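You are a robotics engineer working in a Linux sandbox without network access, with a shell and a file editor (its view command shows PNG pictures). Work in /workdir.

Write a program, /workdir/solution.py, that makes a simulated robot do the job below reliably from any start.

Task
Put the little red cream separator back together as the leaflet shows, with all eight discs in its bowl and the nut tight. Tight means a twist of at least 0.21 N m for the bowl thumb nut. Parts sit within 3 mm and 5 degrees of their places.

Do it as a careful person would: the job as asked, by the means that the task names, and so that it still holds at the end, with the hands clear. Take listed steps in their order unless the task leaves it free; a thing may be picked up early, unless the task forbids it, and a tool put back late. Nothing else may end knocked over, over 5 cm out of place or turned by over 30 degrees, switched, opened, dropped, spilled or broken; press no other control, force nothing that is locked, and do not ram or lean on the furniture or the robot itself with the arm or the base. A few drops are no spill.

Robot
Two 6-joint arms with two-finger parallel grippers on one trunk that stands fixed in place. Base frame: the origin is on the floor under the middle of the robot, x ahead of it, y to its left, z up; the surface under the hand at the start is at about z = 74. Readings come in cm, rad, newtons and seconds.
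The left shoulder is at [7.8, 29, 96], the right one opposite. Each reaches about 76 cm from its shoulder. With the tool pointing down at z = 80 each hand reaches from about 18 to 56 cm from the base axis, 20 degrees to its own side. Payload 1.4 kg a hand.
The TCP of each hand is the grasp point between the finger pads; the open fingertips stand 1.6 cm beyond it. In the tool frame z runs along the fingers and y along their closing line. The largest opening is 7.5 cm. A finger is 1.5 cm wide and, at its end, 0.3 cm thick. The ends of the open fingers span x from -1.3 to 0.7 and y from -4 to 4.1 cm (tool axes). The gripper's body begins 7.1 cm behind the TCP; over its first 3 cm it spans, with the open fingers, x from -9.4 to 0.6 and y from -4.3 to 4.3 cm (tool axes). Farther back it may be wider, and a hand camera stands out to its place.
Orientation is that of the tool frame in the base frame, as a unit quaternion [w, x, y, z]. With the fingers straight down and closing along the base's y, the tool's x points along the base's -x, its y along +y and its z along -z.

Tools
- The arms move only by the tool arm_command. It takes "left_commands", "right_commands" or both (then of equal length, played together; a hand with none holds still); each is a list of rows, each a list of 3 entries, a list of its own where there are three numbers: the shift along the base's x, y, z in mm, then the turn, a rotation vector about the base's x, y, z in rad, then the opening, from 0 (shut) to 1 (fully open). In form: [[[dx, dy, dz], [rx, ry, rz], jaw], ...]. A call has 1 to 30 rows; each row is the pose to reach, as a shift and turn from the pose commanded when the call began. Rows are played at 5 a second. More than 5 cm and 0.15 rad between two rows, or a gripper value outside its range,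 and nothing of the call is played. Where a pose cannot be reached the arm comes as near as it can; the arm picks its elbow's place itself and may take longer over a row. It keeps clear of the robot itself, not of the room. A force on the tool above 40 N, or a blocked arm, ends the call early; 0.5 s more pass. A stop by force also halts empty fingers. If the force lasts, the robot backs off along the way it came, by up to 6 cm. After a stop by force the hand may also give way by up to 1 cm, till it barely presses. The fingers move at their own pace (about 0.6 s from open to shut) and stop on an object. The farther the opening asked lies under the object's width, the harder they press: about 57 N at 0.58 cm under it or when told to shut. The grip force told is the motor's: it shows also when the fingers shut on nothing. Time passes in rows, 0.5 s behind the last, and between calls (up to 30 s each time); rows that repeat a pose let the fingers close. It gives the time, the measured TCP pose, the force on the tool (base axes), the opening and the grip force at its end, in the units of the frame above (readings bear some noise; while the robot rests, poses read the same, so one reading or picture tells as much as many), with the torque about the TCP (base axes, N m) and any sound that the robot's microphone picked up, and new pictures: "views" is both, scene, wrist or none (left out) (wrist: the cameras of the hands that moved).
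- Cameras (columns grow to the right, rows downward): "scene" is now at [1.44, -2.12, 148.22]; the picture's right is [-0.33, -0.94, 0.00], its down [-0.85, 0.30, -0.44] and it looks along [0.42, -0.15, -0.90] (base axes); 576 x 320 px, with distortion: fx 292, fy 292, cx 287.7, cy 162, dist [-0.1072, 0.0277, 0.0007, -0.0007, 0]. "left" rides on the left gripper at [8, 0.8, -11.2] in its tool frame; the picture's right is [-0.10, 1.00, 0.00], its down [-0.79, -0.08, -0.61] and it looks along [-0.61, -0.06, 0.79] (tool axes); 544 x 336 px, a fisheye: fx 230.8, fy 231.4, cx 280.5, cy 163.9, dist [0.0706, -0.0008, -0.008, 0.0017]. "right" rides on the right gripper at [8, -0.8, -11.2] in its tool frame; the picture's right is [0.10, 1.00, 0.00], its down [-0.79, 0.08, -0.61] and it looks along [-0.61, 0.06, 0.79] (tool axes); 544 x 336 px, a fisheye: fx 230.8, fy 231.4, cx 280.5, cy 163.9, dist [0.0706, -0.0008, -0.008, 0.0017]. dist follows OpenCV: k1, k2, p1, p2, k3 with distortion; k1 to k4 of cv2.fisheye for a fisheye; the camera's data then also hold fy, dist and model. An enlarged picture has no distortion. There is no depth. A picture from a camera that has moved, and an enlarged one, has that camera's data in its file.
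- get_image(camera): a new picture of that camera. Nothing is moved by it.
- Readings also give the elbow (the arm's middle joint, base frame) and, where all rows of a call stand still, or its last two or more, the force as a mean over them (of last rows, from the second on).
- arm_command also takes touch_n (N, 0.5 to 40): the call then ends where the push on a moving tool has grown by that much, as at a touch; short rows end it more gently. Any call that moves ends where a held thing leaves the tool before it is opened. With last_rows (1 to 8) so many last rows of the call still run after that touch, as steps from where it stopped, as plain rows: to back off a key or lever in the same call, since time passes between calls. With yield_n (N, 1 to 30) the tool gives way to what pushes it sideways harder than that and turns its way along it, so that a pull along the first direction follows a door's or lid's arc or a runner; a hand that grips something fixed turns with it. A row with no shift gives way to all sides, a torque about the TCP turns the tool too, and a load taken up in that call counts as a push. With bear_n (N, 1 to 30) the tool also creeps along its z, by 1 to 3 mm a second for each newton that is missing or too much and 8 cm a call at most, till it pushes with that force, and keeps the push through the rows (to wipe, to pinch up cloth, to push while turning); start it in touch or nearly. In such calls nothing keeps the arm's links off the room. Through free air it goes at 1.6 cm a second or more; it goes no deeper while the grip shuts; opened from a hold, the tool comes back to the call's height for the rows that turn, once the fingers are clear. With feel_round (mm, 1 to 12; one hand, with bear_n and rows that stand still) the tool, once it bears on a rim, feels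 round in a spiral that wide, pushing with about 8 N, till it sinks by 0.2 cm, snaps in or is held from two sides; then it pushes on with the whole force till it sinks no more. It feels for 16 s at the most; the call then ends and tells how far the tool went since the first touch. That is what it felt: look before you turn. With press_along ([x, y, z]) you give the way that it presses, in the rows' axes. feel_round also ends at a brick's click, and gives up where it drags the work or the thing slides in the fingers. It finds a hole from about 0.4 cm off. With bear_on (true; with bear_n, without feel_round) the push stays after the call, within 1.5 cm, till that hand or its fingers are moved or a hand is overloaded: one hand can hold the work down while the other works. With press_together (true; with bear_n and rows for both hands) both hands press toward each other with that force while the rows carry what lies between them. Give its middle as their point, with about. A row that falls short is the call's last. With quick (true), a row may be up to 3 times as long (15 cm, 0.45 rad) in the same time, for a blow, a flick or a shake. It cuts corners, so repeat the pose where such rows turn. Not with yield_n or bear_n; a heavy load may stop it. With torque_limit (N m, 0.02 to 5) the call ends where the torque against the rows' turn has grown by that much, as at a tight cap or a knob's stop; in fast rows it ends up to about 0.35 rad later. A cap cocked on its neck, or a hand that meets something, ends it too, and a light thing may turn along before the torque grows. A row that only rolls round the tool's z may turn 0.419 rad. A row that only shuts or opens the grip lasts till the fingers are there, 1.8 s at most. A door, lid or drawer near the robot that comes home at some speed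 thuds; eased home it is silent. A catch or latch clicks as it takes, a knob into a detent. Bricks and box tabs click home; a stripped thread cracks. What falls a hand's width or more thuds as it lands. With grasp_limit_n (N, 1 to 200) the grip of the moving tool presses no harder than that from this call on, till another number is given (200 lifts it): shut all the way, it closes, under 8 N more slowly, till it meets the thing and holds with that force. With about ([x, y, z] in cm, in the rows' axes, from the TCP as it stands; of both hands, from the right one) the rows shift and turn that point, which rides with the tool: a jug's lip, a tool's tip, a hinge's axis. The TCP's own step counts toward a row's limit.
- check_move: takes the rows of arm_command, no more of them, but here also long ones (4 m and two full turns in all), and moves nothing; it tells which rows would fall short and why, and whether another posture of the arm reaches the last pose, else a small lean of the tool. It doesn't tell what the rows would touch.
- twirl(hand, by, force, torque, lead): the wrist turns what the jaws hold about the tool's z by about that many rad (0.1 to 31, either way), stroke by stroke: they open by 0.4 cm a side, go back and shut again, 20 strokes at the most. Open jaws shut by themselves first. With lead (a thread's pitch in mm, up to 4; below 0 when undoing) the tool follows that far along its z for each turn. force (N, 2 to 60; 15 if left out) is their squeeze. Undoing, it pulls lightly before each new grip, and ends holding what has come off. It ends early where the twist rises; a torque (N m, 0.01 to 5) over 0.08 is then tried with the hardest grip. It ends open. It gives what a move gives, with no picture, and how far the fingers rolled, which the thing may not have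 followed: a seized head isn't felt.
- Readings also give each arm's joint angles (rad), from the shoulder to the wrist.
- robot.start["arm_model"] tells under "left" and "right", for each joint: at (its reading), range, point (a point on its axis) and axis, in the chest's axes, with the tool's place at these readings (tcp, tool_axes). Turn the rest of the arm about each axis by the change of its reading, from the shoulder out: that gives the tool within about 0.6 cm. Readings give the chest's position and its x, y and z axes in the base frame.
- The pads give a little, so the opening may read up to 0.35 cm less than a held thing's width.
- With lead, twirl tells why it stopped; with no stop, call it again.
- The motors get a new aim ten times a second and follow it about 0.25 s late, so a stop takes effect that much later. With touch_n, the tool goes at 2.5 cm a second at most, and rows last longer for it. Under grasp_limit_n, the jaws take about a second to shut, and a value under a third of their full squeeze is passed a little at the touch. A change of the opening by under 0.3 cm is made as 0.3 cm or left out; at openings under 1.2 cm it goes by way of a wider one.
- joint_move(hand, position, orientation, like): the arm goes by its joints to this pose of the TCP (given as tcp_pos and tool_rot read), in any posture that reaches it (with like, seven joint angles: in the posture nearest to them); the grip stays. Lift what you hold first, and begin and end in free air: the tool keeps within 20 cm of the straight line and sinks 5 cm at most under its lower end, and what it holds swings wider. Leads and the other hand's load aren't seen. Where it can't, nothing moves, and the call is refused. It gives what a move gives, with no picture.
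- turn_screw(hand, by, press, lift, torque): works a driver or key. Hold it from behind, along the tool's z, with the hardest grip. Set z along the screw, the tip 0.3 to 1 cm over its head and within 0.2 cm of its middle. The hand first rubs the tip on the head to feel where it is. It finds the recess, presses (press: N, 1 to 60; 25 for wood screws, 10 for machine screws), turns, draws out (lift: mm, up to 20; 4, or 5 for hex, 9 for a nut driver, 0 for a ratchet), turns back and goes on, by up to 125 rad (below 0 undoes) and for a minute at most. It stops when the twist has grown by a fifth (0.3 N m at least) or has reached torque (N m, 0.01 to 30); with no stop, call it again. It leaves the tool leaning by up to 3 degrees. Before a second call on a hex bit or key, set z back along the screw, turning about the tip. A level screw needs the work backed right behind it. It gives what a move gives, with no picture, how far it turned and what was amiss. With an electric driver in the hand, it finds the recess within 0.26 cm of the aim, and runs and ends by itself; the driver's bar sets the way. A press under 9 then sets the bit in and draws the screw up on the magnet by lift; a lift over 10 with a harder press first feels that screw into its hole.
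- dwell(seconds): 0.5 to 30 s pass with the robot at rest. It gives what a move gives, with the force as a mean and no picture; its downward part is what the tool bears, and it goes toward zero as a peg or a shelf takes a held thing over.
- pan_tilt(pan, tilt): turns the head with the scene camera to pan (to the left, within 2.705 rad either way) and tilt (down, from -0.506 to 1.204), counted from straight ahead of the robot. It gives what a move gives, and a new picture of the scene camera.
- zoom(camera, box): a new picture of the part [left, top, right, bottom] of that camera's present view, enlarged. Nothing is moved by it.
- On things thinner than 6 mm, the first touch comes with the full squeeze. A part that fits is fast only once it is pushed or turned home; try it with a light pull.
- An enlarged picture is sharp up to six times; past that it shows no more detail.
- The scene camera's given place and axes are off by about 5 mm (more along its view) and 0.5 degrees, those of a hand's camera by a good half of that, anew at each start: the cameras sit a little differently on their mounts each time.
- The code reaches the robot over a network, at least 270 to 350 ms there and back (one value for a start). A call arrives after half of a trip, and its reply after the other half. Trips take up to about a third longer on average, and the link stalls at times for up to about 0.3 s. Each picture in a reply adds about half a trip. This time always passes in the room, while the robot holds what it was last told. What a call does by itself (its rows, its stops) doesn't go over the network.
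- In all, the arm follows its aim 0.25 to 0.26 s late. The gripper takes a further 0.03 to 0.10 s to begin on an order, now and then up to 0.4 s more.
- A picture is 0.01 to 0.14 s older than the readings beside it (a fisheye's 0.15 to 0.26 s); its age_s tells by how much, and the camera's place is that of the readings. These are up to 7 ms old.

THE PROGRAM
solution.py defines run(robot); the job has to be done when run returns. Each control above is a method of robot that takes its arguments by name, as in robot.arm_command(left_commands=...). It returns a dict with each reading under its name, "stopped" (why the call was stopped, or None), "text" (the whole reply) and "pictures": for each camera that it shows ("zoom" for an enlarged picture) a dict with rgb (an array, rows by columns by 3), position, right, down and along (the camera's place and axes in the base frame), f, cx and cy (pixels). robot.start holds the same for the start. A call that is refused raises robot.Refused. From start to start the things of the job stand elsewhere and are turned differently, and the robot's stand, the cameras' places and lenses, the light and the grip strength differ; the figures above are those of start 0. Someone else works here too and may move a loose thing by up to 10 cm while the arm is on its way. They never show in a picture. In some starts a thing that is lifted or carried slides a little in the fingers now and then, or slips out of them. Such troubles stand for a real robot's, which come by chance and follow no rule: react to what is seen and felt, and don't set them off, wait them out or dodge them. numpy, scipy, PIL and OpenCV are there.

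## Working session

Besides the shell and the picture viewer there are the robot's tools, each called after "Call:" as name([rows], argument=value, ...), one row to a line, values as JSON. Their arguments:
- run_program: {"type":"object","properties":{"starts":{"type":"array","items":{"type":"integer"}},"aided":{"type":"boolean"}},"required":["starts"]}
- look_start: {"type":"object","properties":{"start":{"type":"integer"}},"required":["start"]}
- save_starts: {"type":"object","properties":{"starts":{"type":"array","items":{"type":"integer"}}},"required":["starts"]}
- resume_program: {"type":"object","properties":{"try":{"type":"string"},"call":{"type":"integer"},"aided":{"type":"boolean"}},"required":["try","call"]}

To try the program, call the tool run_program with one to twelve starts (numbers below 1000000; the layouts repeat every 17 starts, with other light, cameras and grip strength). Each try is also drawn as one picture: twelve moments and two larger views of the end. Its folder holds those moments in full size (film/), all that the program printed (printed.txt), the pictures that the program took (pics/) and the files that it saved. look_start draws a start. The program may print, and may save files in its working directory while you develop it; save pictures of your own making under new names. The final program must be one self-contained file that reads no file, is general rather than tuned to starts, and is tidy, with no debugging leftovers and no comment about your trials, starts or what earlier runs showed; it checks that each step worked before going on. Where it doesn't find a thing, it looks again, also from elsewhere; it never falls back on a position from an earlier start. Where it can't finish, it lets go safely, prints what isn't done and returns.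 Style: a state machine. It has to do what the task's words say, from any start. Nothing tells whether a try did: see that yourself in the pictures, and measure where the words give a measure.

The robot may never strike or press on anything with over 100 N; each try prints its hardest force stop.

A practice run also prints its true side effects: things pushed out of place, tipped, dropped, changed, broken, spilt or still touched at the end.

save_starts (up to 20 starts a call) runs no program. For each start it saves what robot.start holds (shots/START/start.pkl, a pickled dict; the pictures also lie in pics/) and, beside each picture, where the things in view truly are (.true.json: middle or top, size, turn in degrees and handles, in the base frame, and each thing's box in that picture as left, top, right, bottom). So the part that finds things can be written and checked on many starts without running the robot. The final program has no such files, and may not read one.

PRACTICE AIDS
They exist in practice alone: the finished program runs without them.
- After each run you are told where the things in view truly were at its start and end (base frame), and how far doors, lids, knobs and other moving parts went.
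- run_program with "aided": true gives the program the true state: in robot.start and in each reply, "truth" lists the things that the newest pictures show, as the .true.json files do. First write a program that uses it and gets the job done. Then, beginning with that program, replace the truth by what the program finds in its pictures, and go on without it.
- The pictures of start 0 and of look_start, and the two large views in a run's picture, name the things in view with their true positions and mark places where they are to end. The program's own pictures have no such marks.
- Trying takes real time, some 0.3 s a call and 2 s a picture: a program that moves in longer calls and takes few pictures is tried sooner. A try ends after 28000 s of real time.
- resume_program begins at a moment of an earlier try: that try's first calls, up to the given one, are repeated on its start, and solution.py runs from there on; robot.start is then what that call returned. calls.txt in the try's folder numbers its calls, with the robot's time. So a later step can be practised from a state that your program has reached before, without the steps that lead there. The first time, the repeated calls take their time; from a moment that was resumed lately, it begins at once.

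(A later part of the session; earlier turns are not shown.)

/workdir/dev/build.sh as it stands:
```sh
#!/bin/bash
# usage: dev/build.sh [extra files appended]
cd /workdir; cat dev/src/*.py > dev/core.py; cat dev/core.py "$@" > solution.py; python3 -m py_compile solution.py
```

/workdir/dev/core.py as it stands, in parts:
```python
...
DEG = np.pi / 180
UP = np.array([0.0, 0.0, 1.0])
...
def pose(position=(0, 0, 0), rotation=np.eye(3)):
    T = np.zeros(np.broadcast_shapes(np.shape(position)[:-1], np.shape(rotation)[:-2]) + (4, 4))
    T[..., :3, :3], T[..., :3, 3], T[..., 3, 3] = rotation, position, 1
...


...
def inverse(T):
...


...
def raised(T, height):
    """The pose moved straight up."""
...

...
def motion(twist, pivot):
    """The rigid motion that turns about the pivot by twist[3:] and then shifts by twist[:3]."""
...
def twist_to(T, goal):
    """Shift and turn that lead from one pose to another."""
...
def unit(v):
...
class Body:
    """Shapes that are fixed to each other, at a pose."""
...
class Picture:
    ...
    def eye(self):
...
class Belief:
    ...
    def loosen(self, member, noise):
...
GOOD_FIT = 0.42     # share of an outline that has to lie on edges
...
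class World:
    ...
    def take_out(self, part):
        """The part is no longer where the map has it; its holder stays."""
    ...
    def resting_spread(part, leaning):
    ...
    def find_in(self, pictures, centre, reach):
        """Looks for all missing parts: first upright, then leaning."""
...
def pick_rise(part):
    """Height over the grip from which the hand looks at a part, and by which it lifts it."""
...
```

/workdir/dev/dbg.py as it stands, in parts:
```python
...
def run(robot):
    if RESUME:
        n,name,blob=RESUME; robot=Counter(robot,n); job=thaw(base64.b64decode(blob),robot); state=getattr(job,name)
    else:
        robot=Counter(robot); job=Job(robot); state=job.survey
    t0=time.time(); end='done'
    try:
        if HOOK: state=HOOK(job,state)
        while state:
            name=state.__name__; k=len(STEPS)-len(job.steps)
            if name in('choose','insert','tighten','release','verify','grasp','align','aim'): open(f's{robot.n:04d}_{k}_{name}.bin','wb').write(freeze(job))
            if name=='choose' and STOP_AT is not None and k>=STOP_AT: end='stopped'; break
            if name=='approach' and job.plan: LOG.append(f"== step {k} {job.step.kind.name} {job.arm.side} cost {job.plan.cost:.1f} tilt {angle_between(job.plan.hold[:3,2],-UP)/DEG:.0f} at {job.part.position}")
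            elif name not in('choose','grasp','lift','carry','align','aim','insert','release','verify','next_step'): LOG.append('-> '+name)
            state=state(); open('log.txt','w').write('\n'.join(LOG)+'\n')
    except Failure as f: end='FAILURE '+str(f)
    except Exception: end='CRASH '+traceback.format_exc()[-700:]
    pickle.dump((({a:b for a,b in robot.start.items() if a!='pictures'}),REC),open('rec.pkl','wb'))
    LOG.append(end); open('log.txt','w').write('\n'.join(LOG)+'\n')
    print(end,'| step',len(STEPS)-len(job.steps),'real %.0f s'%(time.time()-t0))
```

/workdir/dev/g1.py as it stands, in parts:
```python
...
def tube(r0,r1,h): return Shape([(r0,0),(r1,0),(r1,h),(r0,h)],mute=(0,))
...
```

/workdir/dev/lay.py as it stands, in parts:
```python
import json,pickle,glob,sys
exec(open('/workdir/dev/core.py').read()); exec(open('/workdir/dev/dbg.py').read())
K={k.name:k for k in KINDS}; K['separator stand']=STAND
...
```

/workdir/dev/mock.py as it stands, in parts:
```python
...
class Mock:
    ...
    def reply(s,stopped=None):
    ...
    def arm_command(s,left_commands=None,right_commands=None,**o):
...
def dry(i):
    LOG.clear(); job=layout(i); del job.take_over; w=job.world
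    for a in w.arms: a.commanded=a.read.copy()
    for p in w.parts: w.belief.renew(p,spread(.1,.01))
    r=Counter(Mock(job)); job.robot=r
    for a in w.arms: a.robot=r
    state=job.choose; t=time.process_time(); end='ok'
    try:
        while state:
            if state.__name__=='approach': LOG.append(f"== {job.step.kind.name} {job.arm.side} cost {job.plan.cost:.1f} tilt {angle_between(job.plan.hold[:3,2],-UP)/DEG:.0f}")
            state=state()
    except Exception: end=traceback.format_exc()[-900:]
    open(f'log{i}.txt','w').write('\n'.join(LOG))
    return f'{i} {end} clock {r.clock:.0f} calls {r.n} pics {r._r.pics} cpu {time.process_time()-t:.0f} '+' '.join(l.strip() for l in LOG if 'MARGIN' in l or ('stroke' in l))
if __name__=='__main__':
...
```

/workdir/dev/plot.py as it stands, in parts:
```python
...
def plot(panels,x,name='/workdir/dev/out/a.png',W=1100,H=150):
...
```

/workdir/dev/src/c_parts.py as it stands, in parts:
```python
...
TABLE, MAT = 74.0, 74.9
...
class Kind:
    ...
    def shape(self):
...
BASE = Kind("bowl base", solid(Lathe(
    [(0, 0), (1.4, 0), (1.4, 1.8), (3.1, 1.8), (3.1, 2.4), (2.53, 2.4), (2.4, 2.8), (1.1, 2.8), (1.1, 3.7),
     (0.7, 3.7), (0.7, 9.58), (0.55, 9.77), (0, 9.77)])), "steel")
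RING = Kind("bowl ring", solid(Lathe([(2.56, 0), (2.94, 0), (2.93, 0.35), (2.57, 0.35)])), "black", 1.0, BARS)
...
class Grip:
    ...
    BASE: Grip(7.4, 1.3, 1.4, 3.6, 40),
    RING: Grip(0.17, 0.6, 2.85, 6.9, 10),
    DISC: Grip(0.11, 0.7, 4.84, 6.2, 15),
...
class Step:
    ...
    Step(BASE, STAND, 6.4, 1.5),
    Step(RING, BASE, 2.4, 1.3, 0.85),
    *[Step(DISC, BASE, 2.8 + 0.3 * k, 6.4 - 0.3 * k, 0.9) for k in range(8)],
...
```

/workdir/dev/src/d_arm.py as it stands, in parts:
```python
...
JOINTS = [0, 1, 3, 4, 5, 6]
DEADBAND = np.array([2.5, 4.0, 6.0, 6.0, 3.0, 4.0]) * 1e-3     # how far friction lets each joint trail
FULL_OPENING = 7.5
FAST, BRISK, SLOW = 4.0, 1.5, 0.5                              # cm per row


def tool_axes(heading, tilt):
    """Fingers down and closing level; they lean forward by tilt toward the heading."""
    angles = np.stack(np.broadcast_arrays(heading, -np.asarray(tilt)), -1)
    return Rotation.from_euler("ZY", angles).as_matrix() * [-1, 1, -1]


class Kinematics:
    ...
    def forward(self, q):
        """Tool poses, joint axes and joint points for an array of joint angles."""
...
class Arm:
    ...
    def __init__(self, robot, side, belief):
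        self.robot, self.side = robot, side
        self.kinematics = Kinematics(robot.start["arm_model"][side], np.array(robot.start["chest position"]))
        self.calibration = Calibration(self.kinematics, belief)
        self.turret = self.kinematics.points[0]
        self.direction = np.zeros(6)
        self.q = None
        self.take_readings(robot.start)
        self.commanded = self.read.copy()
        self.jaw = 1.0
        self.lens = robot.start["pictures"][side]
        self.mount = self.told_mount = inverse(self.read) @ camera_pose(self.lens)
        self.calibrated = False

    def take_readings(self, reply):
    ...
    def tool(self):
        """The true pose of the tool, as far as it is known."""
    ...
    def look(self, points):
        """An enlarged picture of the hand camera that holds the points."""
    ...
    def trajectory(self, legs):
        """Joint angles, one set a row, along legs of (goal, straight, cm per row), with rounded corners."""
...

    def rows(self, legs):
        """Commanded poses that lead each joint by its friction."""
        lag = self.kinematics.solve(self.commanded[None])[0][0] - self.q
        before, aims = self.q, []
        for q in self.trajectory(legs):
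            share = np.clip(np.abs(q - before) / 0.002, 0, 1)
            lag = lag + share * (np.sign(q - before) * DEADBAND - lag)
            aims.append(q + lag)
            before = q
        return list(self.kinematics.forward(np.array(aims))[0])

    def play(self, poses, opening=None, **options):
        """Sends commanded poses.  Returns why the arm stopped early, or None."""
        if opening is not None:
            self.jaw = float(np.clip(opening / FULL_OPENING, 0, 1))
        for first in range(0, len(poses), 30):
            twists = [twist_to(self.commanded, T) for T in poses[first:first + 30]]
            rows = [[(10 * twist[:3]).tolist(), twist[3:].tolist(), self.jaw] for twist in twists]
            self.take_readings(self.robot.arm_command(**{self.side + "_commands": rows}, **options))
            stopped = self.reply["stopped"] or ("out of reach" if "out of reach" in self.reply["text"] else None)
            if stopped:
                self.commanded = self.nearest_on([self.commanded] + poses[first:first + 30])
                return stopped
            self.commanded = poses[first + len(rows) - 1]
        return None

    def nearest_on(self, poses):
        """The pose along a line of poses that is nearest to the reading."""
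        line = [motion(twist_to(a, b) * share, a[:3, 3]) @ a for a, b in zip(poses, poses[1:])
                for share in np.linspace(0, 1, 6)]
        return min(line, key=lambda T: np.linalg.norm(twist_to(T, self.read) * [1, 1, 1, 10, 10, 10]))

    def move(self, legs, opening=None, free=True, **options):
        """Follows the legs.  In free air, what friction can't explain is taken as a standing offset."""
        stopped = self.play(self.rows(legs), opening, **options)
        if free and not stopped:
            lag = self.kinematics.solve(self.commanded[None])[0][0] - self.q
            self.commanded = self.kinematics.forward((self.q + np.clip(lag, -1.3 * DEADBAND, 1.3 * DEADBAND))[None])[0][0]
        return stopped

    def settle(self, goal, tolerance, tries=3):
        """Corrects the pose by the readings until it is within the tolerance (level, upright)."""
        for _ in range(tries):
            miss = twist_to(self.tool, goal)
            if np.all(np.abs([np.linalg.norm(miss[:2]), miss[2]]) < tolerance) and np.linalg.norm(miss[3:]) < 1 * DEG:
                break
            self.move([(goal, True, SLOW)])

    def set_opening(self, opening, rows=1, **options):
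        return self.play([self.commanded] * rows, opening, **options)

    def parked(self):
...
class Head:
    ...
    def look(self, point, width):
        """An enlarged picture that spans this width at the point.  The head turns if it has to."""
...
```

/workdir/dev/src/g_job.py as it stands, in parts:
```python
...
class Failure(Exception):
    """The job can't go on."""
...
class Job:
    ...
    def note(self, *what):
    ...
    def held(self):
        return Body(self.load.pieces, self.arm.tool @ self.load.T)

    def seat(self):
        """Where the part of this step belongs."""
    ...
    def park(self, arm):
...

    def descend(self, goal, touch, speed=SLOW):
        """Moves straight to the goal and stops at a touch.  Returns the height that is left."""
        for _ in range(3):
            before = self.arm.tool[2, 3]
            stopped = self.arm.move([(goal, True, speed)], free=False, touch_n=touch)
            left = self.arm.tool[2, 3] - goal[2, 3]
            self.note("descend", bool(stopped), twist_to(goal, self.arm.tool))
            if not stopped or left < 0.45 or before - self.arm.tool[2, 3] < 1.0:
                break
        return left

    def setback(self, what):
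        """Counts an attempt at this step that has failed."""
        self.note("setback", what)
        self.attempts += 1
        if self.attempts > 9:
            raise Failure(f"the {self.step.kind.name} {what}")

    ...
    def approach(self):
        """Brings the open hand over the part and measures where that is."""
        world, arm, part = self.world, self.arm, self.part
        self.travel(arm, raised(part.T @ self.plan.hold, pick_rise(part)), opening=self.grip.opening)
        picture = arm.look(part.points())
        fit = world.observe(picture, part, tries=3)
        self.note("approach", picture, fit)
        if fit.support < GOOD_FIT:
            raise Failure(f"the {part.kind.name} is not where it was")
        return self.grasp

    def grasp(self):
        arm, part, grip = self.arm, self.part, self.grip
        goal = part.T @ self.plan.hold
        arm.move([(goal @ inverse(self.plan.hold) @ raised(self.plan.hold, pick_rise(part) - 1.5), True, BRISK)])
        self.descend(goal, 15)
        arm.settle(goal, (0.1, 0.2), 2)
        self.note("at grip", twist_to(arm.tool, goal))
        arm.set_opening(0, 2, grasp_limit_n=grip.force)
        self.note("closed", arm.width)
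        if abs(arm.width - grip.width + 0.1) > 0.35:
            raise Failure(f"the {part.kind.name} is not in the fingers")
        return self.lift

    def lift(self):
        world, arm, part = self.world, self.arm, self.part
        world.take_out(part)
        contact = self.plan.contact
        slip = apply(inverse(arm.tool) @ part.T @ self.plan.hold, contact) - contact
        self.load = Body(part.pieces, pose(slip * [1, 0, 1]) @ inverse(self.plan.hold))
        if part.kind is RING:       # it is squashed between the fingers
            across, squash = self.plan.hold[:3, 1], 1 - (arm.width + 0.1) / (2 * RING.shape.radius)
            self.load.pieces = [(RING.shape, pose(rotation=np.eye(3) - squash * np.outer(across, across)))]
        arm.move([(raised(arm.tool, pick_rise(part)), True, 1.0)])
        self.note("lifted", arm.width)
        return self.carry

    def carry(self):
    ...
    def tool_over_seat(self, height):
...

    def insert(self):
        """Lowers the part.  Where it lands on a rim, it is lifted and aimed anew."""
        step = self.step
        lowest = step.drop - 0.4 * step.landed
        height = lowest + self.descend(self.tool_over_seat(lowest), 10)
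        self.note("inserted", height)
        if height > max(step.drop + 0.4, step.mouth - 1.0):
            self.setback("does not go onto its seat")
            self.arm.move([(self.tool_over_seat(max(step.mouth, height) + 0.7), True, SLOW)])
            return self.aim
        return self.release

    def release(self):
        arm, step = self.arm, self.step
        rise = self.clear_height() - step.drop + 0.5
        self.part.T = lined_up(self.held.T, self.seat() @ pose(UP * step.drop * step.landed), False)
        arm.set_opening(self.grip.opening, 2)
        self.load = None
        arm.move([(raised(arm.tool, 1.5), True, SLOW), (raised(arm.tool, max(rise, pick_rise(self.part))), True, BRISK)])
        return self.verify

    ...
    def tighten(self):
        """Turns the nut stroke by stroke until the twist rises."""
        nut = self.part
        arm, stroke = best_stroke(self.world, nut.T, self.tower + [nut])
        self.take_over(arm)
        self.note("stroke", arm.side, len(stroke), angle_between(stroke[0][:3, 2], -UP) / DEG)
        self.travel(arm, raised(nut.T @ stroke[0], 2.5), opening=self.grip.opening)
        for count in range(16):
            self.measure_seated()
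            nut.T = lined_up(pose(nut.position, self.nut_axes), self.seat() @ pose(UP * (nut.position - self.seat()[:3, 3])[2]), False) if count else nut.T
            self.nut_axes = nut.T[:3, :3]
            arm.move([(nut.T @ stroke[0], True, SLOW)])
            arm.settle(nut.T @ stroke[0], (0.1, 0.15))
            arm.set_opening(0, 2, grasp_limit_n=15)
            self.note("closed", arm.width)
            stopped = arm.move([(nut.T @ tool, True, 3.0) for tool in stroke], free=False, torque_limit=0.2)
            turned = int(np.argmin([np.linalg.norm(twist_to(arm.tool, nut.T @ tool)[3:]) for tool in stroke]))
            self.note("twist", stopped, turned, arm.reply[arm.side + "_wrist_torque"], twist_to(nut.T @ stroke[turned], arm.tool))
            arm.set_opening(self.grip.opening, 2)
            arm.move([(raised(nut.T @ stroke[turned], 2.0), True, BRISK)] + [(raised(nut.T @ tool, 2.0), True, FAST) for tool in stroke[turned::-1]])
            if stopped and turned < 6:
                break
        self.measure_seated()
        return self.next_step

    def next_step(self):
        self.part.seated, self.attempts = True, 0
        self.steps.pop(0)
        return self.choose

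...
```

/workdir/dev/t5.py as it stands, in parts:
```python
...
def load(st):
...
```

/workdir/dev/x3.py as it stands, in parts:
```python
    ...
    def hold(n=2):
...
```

View /workdir/dev/out/a.png

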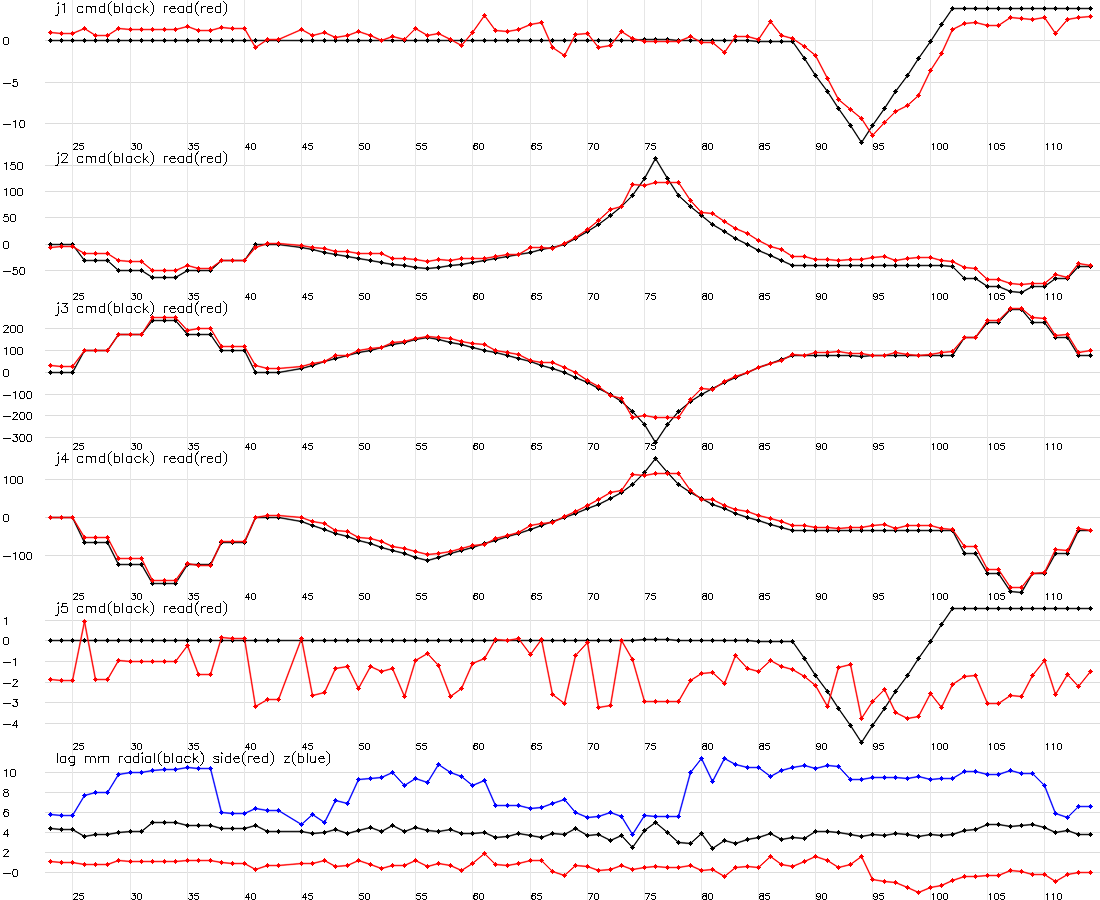

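```bash
cd /workdir/dev; python3 show.py 018_start0:42,44 018_start9:38 018_start13:62
```

```text
(no output)
```

View /workdir/dev/out/a.png

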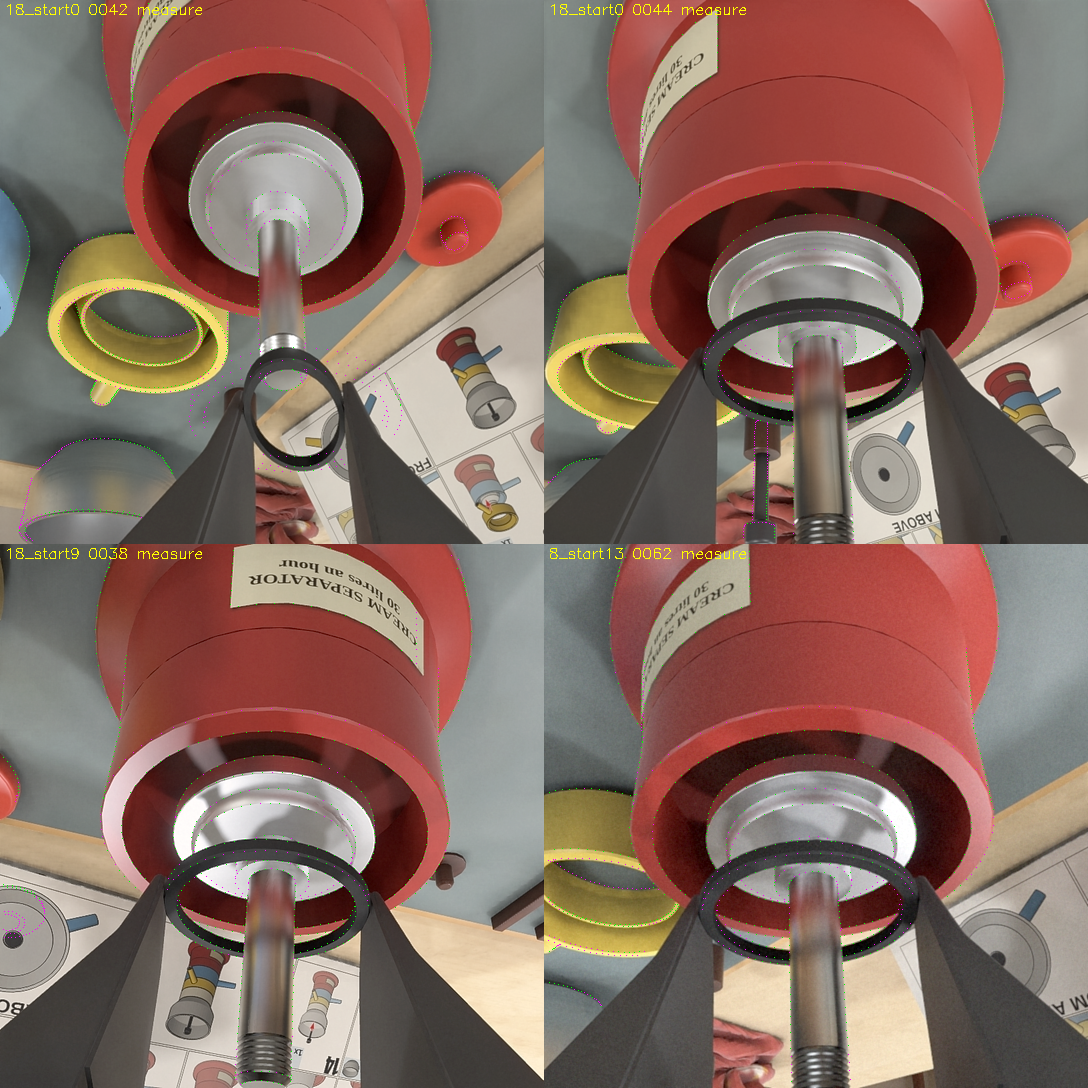

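```bash
cd /workdir; python3 - <<'E'
import pickle
for run,side,a in (('018_start0','left',39),('018_start9','right',33),('018_start13','left',57),('018_start4','left',52)):
    s,R=pickle.load(open(f'runs/{run}/rec.pkl','rb'))
    print(run,[(n,r[side+'_width'],r[side+'_grip_force'],r[side+'_tcp_pos'][2]) for n,name,k,r in R if n>=a and name=='arm_command'])
s,R=pickle.load(open(f'runs/018_start4/rec.pkl','rb'))
print(R[53][3]['text'][-400:]); print([k for k in R[53][3]]); print([ (t['name'],t['centre']) for t in R[-1][3]['truth']])
E
```

```text
018_start0 [(39, 2.69, 10.6, 77.19), (40, 2.69, 10.5, 80.47), (41, 2.69, 11.0, 94.3), (43, 5.81, 13.6, 87.68)]
018_start9 [(33, 2.67, 11.7, 77.31), (34, 2.67, 11.4, 80.43), (35, 2.67, 11.3, 93.68), (37, 5.81, 14.8, 86.9)]
018_start13 [(57, 2.79, 5.2, 76.73), (58, 2.68, 11.1, 80.08), (59, 2.68, 10.9, 92.91), (61, 5.81, 14.1, 86.74)]
018_start4 [(52, 2.78, 6.5, 77.49), (53, 2.78, 7.2, 80.7), (54, 3.07, 0.1, 94.89)]
angles: [-1.365, -0.211, 0.0, 1.784, 1.183, 1.569, -0.002]
right_elbow: [5.29, -26.5, 121.8]
left joints allow a turn about the tool's z of: [0.698, -0.175]
chest position: [-0.01, 0.0, 96.0]
chest axes: [[1.0, 0.0, 0.0], [0.0, 1.0, 0.0], [0.0, 0.0, 1.0]]
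head pan, tilt: [-0.148, 1.0]
heard: thud
stopped in row 9 (left hand): the held thing left the tool; the commanded pose is now the measured one
['stopped', 'text', 'clock', 'left_tcp_pos', 'left_tool_rot', 'left_force', 'left_wrist_torque', 'left_width', 'left_grip_force', 'left_joint angles', 'left_elbow', 'right_tcp_pos', 'right_tool_rot', 'right_force', 'right_wrist_torque', 'right_width', 'right_grip_force', 'right_joint angles', 'right_elbow', "left joints allow a turn about the tool's z of", 'chest position', 'chest axes', 'head pan, tilt', 'heard', 'stopped in row 9 (left hand)', 'truth']
[('separator stand', [46.0, -10.0, 79.4]), ('bowl base', [46.1, -10.0, 86.2]), ('bowl ring', [54.9, 11.5, 76.1]), ('cone disc', [32.0, 3.5, 76.7]), ('cone disc', [32.0, 11.5, 76.7]), ('cone disc', [32.0, 19.5, 76.7]), ('cone disc', [32.0, 27.5, 76.7]), ('cone disc', [39.5, 3.5, 76.7]), ('cone disc', [39.5, 11.5, 76.7]), ('cone disc', [39.5, 19.5, 76.7]), ('cone disc', [39.5, 27.5, 76.7]), ('dividing disc', [47.2, 11.5, 77.2]), ('bowl hood', [50.8, 30.3, 77.9]), ('skim milk spout', [33.5, -28.1, 77.5]), ('cream spout', [45.5, -28.1, 77.0]), ('float chamber', [31.8, -47.6, 77.0])]
```

```bash
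cd /workdir
python3 - <<'E'
p='/workdir/dev/src/d_arm.py'; s=open(p).read()
s=s.replace("DEADBAND = np.array([2.5, 4.0, 6.0, 6.0, 3.0, 4.0]) * 1e-3     # how far friction lets each joint trail\n","")
s=s.replace("FAST, BRISK, SLOW = 4.0, 1.5, 0.5                              # cm per row","FAST, BRISK, SLOW = 4.0, 1.5, 0.5       # cm per row")
a=s.index("    def rows(self, legs):"); b=s.index("    def set_opening(")
s=s[:a]+'''    def play(self, poses, opening=None, **options):
        """Sends commanded poses.  Returns why the arm stopped early, or None."""
        if opening is not None:
            self.jaw = float(np.clip(opening / FULL_OPENING, 0, 1))
        for first in range(0, len(poses), 30):
            line = [self.commanded] + poses[first:first + 30]
            rows = [[(10 * twist[:3]).tolist(), twist[3:].tolist(), self.jaw]
                    for T in line[1:] for twist in [twist_to(self.commanded, T)]]
            self.take_readings(self.robot.arm_command(**{self.side + "_commands": rows}, **options))
            stopped = self.reply["stopped"] or ("out of reach" if "out of reach" in self.reply["text"] else None)
            if stopped:
                self.commanded = self.nearest_on(line) if "row's line" in stopped else self.read.copy()
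                if "left the tool" in stopped:
                    raise Slipped
                return stopped
            self.commanded = line[-1]
        return None

    def nearest_on(self, poses):
        """The pose along a line of poses that is nearest to the reading."""
        line = [motion(twist_to(a, b) * share, a[:3, 3]) @ a for a, b in zip(poses, poses[1:])
                for share in np.linspace(0, 1, 6)]
        return min(line, key=lambda T: np.linalg.norm(twist_to(T, self.read) * [1, 1, 1, 10, 10, 10]))

    def move(self, legs, opening=None, free=True, **options):
        """Follows the legs.  The commands lead by as much as the tool last trailed them in free air."""
        poses = self.kinematics.forward(self.trajectory(legs))[0]
        stopped = self.play(list(motion(self.lead, poses[:, :3, 3]) @ poses), opening, **options)
        if free and not stopped:
            self.lead = np.clip(twist_to(self.read, self.commanded), -GREATEST_LEAD, GREATEST_LEAD)
        return stopped

    def settle(self, goal, tolerance, tries=4):
        """Corrects the pose by the readings until it is within the tolerance (level, upright)."""
        for _ in range(tries):
            miss = twist_to(self.tool, goal)
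            if np.all(np.abs([np.linalg.norm(miss[:2]), miss[2]]) < tolerance) and np.linalg.norm(miss[3:]) < 1 * DEG:
                break
            self.move([(pose(0.03 * unit(miss[:3])) @ goal, True, SLOW)])

'''+s[b:]
s=s.replace('''def tool_axes(''','''class Slipped(Exception):
    """What the hand held has left it."""


def tool_axes(''',1)
s=s.replace("FULL_OPENING = 7.5\n","FULL_OPENING = 7.5\nGREATEST_LEAD = np.array([1.5, 1.5, 3.0, 0.06, 0.06, 0.06])\n")
s=s.replace("        self.commanded = self.read.copy()\n        self.jaw","        self.commanded, self.lead = self.read.copy(), np.zeros(6)\n        self.jaw")
open(p,'w').write(s)

p='/workdir/dev/src/c_parts.py'; s=open(p).read()
s=s.replace("RING: Grip(0.17, 0.6, 2.85, 6.9, 10)","RING: Grip(0.17, 0.6, 5.9, 6.9, 18)")
s=s.replace("Step(RING, BASE, 2.4, 1.3, 0.85)","Step(RING, BASE, 2.4, 0.9, 0.45)")
open(p,'w').write(s)

p='/workdir/dev/src/g_job.py'; s=open(p).read()
a=s.index("    def descend(self"); b=s.index("    def setback(")
s=s[:a]+'''    def lower(self, height, speed=SLOW):
        """Lowers the held part to a height over its seat; the soft arm limits the push.  Returns the height reached."""
        self.arm.move([(self.tool_over_seat(height), True, speed)], free=False)
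        self.note("descend", height, twist_to(self.tool_over_seat(0), self.arm.tool))
        return (self.held.position - self.seat()[:3, 3])[2]

'''+s[b:]
s=s.replace('''        return Body(self.load.pieces, self.arm.tool @ self.load.T)
''','''        pieces = self.load.pieces
        if self.part.kind is RING:      # it may be squashed between the fingers
            across, squash = self.plan.hold[:3, 1], 1 - (self.arm.width + 0.15) / (2 * RING.shape.radius)
            pieces = [(RING.shape, pose(rotation=np.eye(3) - squash * np.outer(across, across)))]
        return Body(pieces, self.arm.tool @ self.load.T)
''')
s=s.replace('''        if part.kind is RING:       # it is squashed between the fingers
            across, squash = self.plan.hold[:3, 1], 1 - (arm.width + 0.1) / (2 * RING.shape.radius)
            self.load.pieces = [(RING.shape, pose(rotation=np.eye(3) - squash * np.outer(across, across)))]
''','')
a=s.index("        if fit.support < GOOD_FIT:\n            raise Failure(f\"the {part.kind.name} is not where"); b=s.index("    def lift(self):")
s=s[:a]+'''        if fit.support < GOOD_FIT:
            self.setback("is not where it was")
            world.take_out(part)
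            return self.look_around
        return self.grasp

    def grasp(self):
        arm, part, grip = self.arm, self.part, self.grip
        goal = part.T @ self.plan.hold
        over = [goal @ inverse(self.plan.hold) @ raised(self.plan.hold, height)
                for height in (pick_rise(part) - 0.5, part.kind.shape.height - grip.height + grip.depth + 0.4)]
        arm.move([(T, True, BRISK) for T in over])
        arm.settle(over[1], (0.2, 0.6))
        arm.move([(goal, True, 0.8)], free=False)
        self.note("descend", twist_to(goal, arm.tool))
        if arm.tool[2, 3] - goal[2, 3] < 0.7:
            arm.settle(goal, (0.12, 0.2), 2)
            self.note("at grip", twist_to(goal, arm.tool))
            arm.set_opening(0, 2, grasp_limit_n=grip.force)
            self.note("closed", arm.width)
            if -0.45 < arm.width - grip.width < 0.25 or part.kind is RING and 2.2 < arm.width < 3.1:
                return self.lift
        self.setback("can't be gripped")
        arm.set_opening(grip.opening, 2)
        arm.move([(over[0], True, 1.0)])
        world = self.world
        world.belief.loosen(part, world.resting_spread(part, True))
        return self.approach

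'''+s[b:]
a=s.index("    def insert(self):"); b=s.index("    def release(self):")
s=s[:a]+'''    def insert(self):
        """Lowers the part.  Where it lands on a rim, it is lifted and aimed anew."""
        step = self.step
        lowest = step.drop - 0.5 * step.landed
        entry = max(lowest, step.mouth - 1.3)
        height = self.lower(entry)
        if height > max(step.drop + 0.35, step.mouth - 0.6):
            self.setback("does not go onto its seat")
            self.arm.move([(self.tool_over_seat(max(step.mouth, height) + 0.7), True, SLOW)])
            return self.aim
        if entry > lowest:
            self.lower(lowest, 1.0)
        return self.release

'''+s[b:]
s=s.replace('''    def next_step(self):''','''    def recover(self):
        """The part has slipped out of the fingers."""
        self.setback("keeps slipping out of the fingers")
        self.load = None
        self.arm.set_opening(self.grip.opening, 5)
        if self.part in self.world.parts:
            self.world.take_out(self.part)
        self.arm.move([(raised(self.arm.tool, 2.0), True, BRISK)])
        return self.look_around

    def look_around(self):
        """Looks for a lost part near its last place."""
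        self.park(self.arm)
        centre = self.part.position * [1, 1, 0] + UP * MAT
        picture = self.world.head.look(centre, 50)
        found = self.world.find_in([picture], centre, (14, 14))
        self.note("around", picture, found)
        return self.choose if found else self.look_elsewhere

    def next_step(self):''')
s=s.replace('''        while state:
            state = state()
''','''        while state:
            try:
                state = state()
            except Slipped:
                state = job.recover
''')
s=s.replace("        arm.settle(nut.T @ stroke[0], (0.1, 0.15))","        arm.settle(nut.T @ stroke[0], (0.1, 0.15), 3)")
open(p,'w').write(s)
p='/workdir/dev/dbg.py'; s=open(p).read()
s=s.replace("            state=state(); open('log.txt'","            try: state=state()\n            except Slipped: state=job.recover\n            open('log.txt'")
open(p,'w').write(s)
E
dev/build.sh dev/dbg.py; cd dev; OMP_NUM_THREADS=1 python3 mock.py 0 4; grep -n "missing" src/*.py
```

```text
0 ok clock 705 calls 326 pics 81 cpu 41 [200 423s] stroke right 19 5.00
4 ok clock 719 calls 328 pics 81 cpu 46 MARGIN -0.02 MARGIN -0.02 [200 425s] stroke right 19 10.00
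src/e_world.py:166:    def missing(self):
src/e_world.py:170:        """Takes the best sightings of missing parts whose places are free into the map."""
src/e_world.py:175:            if free and part.kind in self.missing():
src/e_world.py:184:        """Looks for all missing parts: first upright, then leaning."""
src/e_world.py:186:            self.admit([sighting for kind in self.missing() for picture in pictures
src/e_world.py:188:        return not self.missing()
src/g_job.py:125:                    return self.look_elsewhere if world.missing() else self.choose
src/g_job.py:134:        raise Failure("not found: " + ", ".join(kind.name for kind in world.missing()))
```

```bash
cd /workdir; python3 - <<'E'
p='/workdir/dev/src/d_arm.py'; s=open(p).read()
s=s.replace('''        if free and not stopped:
            self.lead = np.clip(twist_to(self.read, self.commanded), -GREATEST_LEAD, GREATEST_LEAD)
        return stopped
''','''        if free and not stopped:
            self.take_lead()
        return stopped

    def take_lead(self):
        self.lead = np.clip(twist_to(self.read, self.commanded), -GREATEST_LEAD, GREATEST_LEAD)
''')
s=s.replace('''(level, upright)."""
        for _ in range(tries):''','''(level, upright)."""
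        self.take_lead()
        for _ in range(tries):''')
open(p,'w').write(s)
E
dev/build.sh dev/dbg.py; cd dev; OMP_NUM_THREADS=1 python3 mock.py 0
```

```text
0 ok clock 705 calls 326 pics 81 cpu 40 [200 423s] stroke right 19 5.00
```

Call:
run_program(starts=[0,4,9,13], aided=true)

```text
start 0: the program ran to its end; ended at 396 s after 222 calls; force stops 0; side effects: none; picture: runs/020_start0/film.png
truly, at the start (base frame, cm): separator stand middle [41.0, -10.0, 79.4], turned -90.0 degrees; bowl base middle [49.5, 3.0, 80.0], turned -90.0 degrees; bowl ring middle [50.0, 11.5, 76.1], turned -90.0 degrees; cone disc middle [27.0, 3.5, 76.7], turned -90.0 degrees; cone disc middle [27.0, 11.5, 76.7], turned -90.0 degrees; cone disc middle [27.0, 19.5, 76.7], turned -90.0 degrees; cone disc middle [27.0, 27.5, 76.7], turned -90.0 degrees; cone disc middle [34.5, 3.5, 76.7], turned -90.0 degrees; cone disc middle [34.5, 11.5, 76.7], turned -90.0 degrees; cone disc middle [34.5, 19.5, 76.7], turned -90.0 degrees; cone disc middle [34.5, 27.5, 76.7], turned -90.0 degrees; dividing disc middle [42.2, 11.5, 77.2], turned -90.0 degrees; bowl hood middle [48.5, 29.8, 77.9], turned -52.0 degrees; skim milk spout middle [28.5, -28.0, 77.5], turned -90.0 degrees; cream spout middle [40.5, -28.0, 77.0], turned -90.0 degrees; float chamber middle [25.1, -46.7, 77.0], turned -132.0 degrees
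truly, at the end (base frame, cm): separator stand middle [41.0, -10.0, 79.4], turned -90.0 degrees; bowl base middle [41.0, -10.0, 86.2], turned -112.0 degrees; bowl ring middle [40.9, -10.0, 83.9], turned -52.0 degrees; cone disc middle [41.0, -10.0, 85.2], turned -85.0 degrees; cone disc middle [27.0, 11.5, 76.7], turned -90.0 degrees; cone disc middle [27.0, 19.5, 76.7], turned -90.0 degrees; cone disc middle [27.0, 27.5, 76.7], turned -90.0 degrees; cone disc middle [41.0, -10.0, 84.8], turned -86.0 degrees; cone disc middle [41.0, -10.0, 85.6], turned -115.0 degrees; cone disc middle [34.5, 19.5, 76.7], turned -90.0 degrees; cone disc middle [34.5, 27.5, 76.7], turned -90.0 degrees; dividing disc middle [42.2, 11.5, 77.2], turned -90.0 degrees; bowl hood middle [48.5, 29.8, 77.9], turned -52.0 degrees; skim milk spout middle [28.5, -28.0, 77.5], turned -90.0 degrees; cream spout middle [40.5, -28.0, 77.0], turned -90.0 degrees; float chamber middle [25.1, -46.7, 77.0], turned -132.0 degrees
FAILURE the cone disc can't be gripped | step 5 real 1319 s

start 4: the program ran to its end; ended at 1202 s after 547 calls; force stops 0; side effects: skimmer chamber is still touched; picture: runs/020_start4/film.png
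truly, at the start (base frame, cm): separator stand middle [46.0, -10.0, 79.4], turned -90.0 degrees; bowl base middle [54.5, 3.0, 80.0], turned -90.0 degrees; bowl ring middle [55.0, 11.5, 76.1], turned -90.0 degrees; cone disc middle [32.0, 3.5, 76.7], turned -90.0 degrees; cone disc middle [32.0, 11.5, 76.7], turned -90.0 degrees; cone disc middle [32.0, 19.5, 76.7], turned -90.0 degrees; cone disc middle [32.0, 27.5, 76.7], turned -90.0 degrees; cone disc middle [39.5, 3.5, 76.7], turned -90.0 degrees; cone disc middle [39.5, 11.5, 76.7], turned -90.0 degrees; cone disc middle [39.5, 19.5, 76.7], turned -90.0 degrees; cone disc middle [39.5, 27.5, 76.7], turned -90.0 degrees; dividing disc middle [47.2, 11.5, 77.2], turned -90.0 degrees; bowl hood middle [50.8, 30.3, 77.9], turned -15.0 degrees; skim milk spout middle [33.5, -28.1, 77.5], turned -90.0 degrees; cream spout middle [45.5, -28.1, 77.0], turned -90.0 degrees; float chamber middle [31.8, -47.6, 77.0], turned -5.0 degrees
truly, at the end (base frame, cm): separator stand middle [46.0, -10.0, 79.4], turned -90.0 degrees; bowl base middle [46.0, -9.9, 86.2], turned 75.0 degrees; bowl ring middle [46.0, -10.0, 83.9], turned 134.0 degrees; cone disc middle [46.0, -10.0, 85.2], turned 65.0 degrees; cone disc middle [46.0, -9.9, 86.0], turned 57.0 degrees; cone disc middle [46.0, -9.9, 86.7], turned 57.0 degrees; cone disc middle [46.0, -10.0, 84.8], turned 60.0 degrees; cone disc middle [46.0, -10.0, 85.6], turned 65.0 degrees; cone disc middle [46.0, -9.9, 86.3], turned 59.0 degrees; cone disc middle [46.0, -9.9, 87.1], turned 68.0 degrees; dividing disc middle [46.0, -9.9, 88.4], turned 65.0 degrees; bowl hood middle [45.9, -9.9, 87.1], turned 121.0 degrees; skim milk spout middle [44.6, -7.3, 85.8], turned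 118.0 degrees; cream spout middle [44.5, -12.6, 89.8], turned -123.0 degrees; float chamber middle [46.1, -10.0, 93.9], turned 48.0 degrees; float middle [56.0, -23.0, 76.1], turned -90.0 degrees
FAILURE the float chamber does not go onto its seat | step 15 real 6344 s

start 9: the program ran to its end; ended at 298 s after 135 calls; force stops 0; side effects: none; picture: runs/020_start9/film.png
truly, at the start (base frame, cm): separator stand middle [41.0, -20.0, 79.4], turned -90.0 degrees; bowl base middle [49.5, -7.0, 80.0], turned -90.0 degrees; bowl ring middle [50.0, 1.5, 76.1], turned -90.0 degrees; cone disc middle [27.0, -6.5, 76.7], turned -90.0 degrees; cone disc middle [27.0, 1.5, 76.7], turned -90.0 degrees; cone disc middle [27.0, 9.5, 76.7], turned -90.0 degrees; cone disc middle [27.0, 17.5, 76.7], turned -90.0 degrees; cone disc middle [34.5, -6.5, 76.7], turned -90.0 degrees; cone disc middle [34.5, 1.5, 76.7], turned -90.0 degrees; cone disc middle [34.5, 9.5, 76.7], turned -90.0 degrees; cone disc middle [34.5, 17.5, 76.7], turned -90.0 degrees; dividing disc middle [42.2, 1.5, 77.2], turned -90.0 degrees; bowl hood middle [49.8, 15.4, 77.9], turned 11.0 degrees; skim milk spout middle [28.5, -38.0, 77.5], turned -90.0 degrees; cream spout middle [40.5, -38.0, 77.0], turned -90.0 degrees; float chamber middle [28.1, -66.4, 76.8], turned -1.0 degrees
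truly, at the end (base frame, cm): separator stand middle [41.0, -20.0, 79.4], turned -90.0 degrees; bowl base middle [41.0, -20.0, 86.2], turned -105.0 degrees; bowl ring middle [41.4, -19.9, 84.1], turned -165.0 degrees; cone disc middle [41.0, -20.0, 85.4], turned -127.0 degrees; cone disc middle [40.9, -20.0, 86.2], turned -142.0 degrees; cone disc middle [27.0, 9.5, 76.7], turned -90.0 degrees; cone disc middle [27.0, 17.5, 76.7], turned -90.0 degrees; cone disc middle [40.9, -20.0, 85.0], turned -114.0 degrees; cone disc middle [41.0, -20.0, 85.8], turned -127.0 degrees; cone disc middle [34.5, 9.5, 76.7], turned -90.0 degrees; cone disc middle [34.5, 17.5, 76.7], turned -90.0 degrees; dividing disc middle [42.2, 1.5, 77.2], turned -90.0 degrees; bowl hood middle [49.8, 15.4, 77.9], turned 11.0 degrees; skim milk spout middle [28.5, -38.0, 77.5], turned -90.0 degrees; cream spout middle [40.5, -38.0, 77.0], turned -90.0 degrees; float chamber middle [28.1, -66.4, 76.8], turned -1.0 degrees
FAILURE no arm can bring the cone disc to its place | step 6 real 1062 s

start 13: the program ran to its end; ended at 1131 s after 480 calls; force stops 0; side effects: skimmer chamber is still touched; picture: runs/020_start13/film.png
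truly, at the start (base frame, cm): separator stand middle [45.4, -5.1, 79.4], turned -90.0 degrees; bowl base middle [54.0, 7.8, 80.0], turned -90.0 degrees; bowl ring middle [54.6, 16.3, 76.1], turned -90.0 degrees; cone disc middle [31.6, 8.5, 76.7], turned -90.0 degrees; cone disc middle [31.6, 16.5, 76.7], turned -90.0 degrees; cone disc middle [31.7, 24.5, 76.7], turned -90.0 degrees; cone disc middle [31.7, 32.5, 76.7], turned -90.0 degrees; cone disc middle [39.1, 8.4, 76.7], turned -90.0 degrees; cone disc middle [39.1, 16.4, 76.7], turned -90.0 degrees; cone disc middle [39.2, 24.4, 76.7], turned -90.0 degrees; cone disc middle [39.2, 32.4, 76.7], turned -90.0 degrees; dividing disc middle [46.8, 16.3, 77.2], turned -90.0 degrees; bowl hood middle [59.1, 31.4, 77.9], turned 123.0 degrees; skim milk spout middle [32.8, -23.1, 77.5], turned -90.0 degrees; cream spout middle [44.8, -23.2, 77.0], turned -90.0 degrees; float chamber middle [31.6, -45.1, 77.0], turned 180.0 degrees
truly, at the end (base frame, cm): separator stand middle [45.4, -5.1, 79.4], turned -91.0 degrees; bowl base middle [45.4, -5.2, 86.2], turned 101.0 degrees; bowl ring middle [45.4, -5.1, 83.9], turned 170.0 degrees; cone disc middle [45.4, -5.2, 85.2], turned 114.0 degrees; cone disc middle [45.4, -5.2, 86.0], turned 105.0 degrees; cone disc middle [45.4, -5.2, 86.7], turned 93.0 degrees; cone disc middle [45.4, -5.1, 84.8], turned 110.0 degrees; cone disc middle [45.4, -5.1, 85.6], turned 111.0 degrees; cone disc middle [45.4, -5.2, 86.3], turned 93.0 degrees; cone disc middle [45.4, -5.2, 87.1], turned 68.0 degrees; dividing disc middle [45.4, -5.2, 88.4], turned 96.0 degrees; bowl hood middle [45.5, -5.1, 87.1], turned -61.0 degrees; skim milk spout middle [44.1, -2.4, 85.8], turned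 118.0 degrees; cream spout middle [43.8, -7.6, 89.8], turned -123.0 degrees; float chamber middle [45.5, -5.2, 93.9], turned -124.0 degrees; float middle [55.3, -18.2, 76.1], turned -90.0 degrees
FAILURE the float chamber does not go onto its seat | step 15 real 5901 s
```

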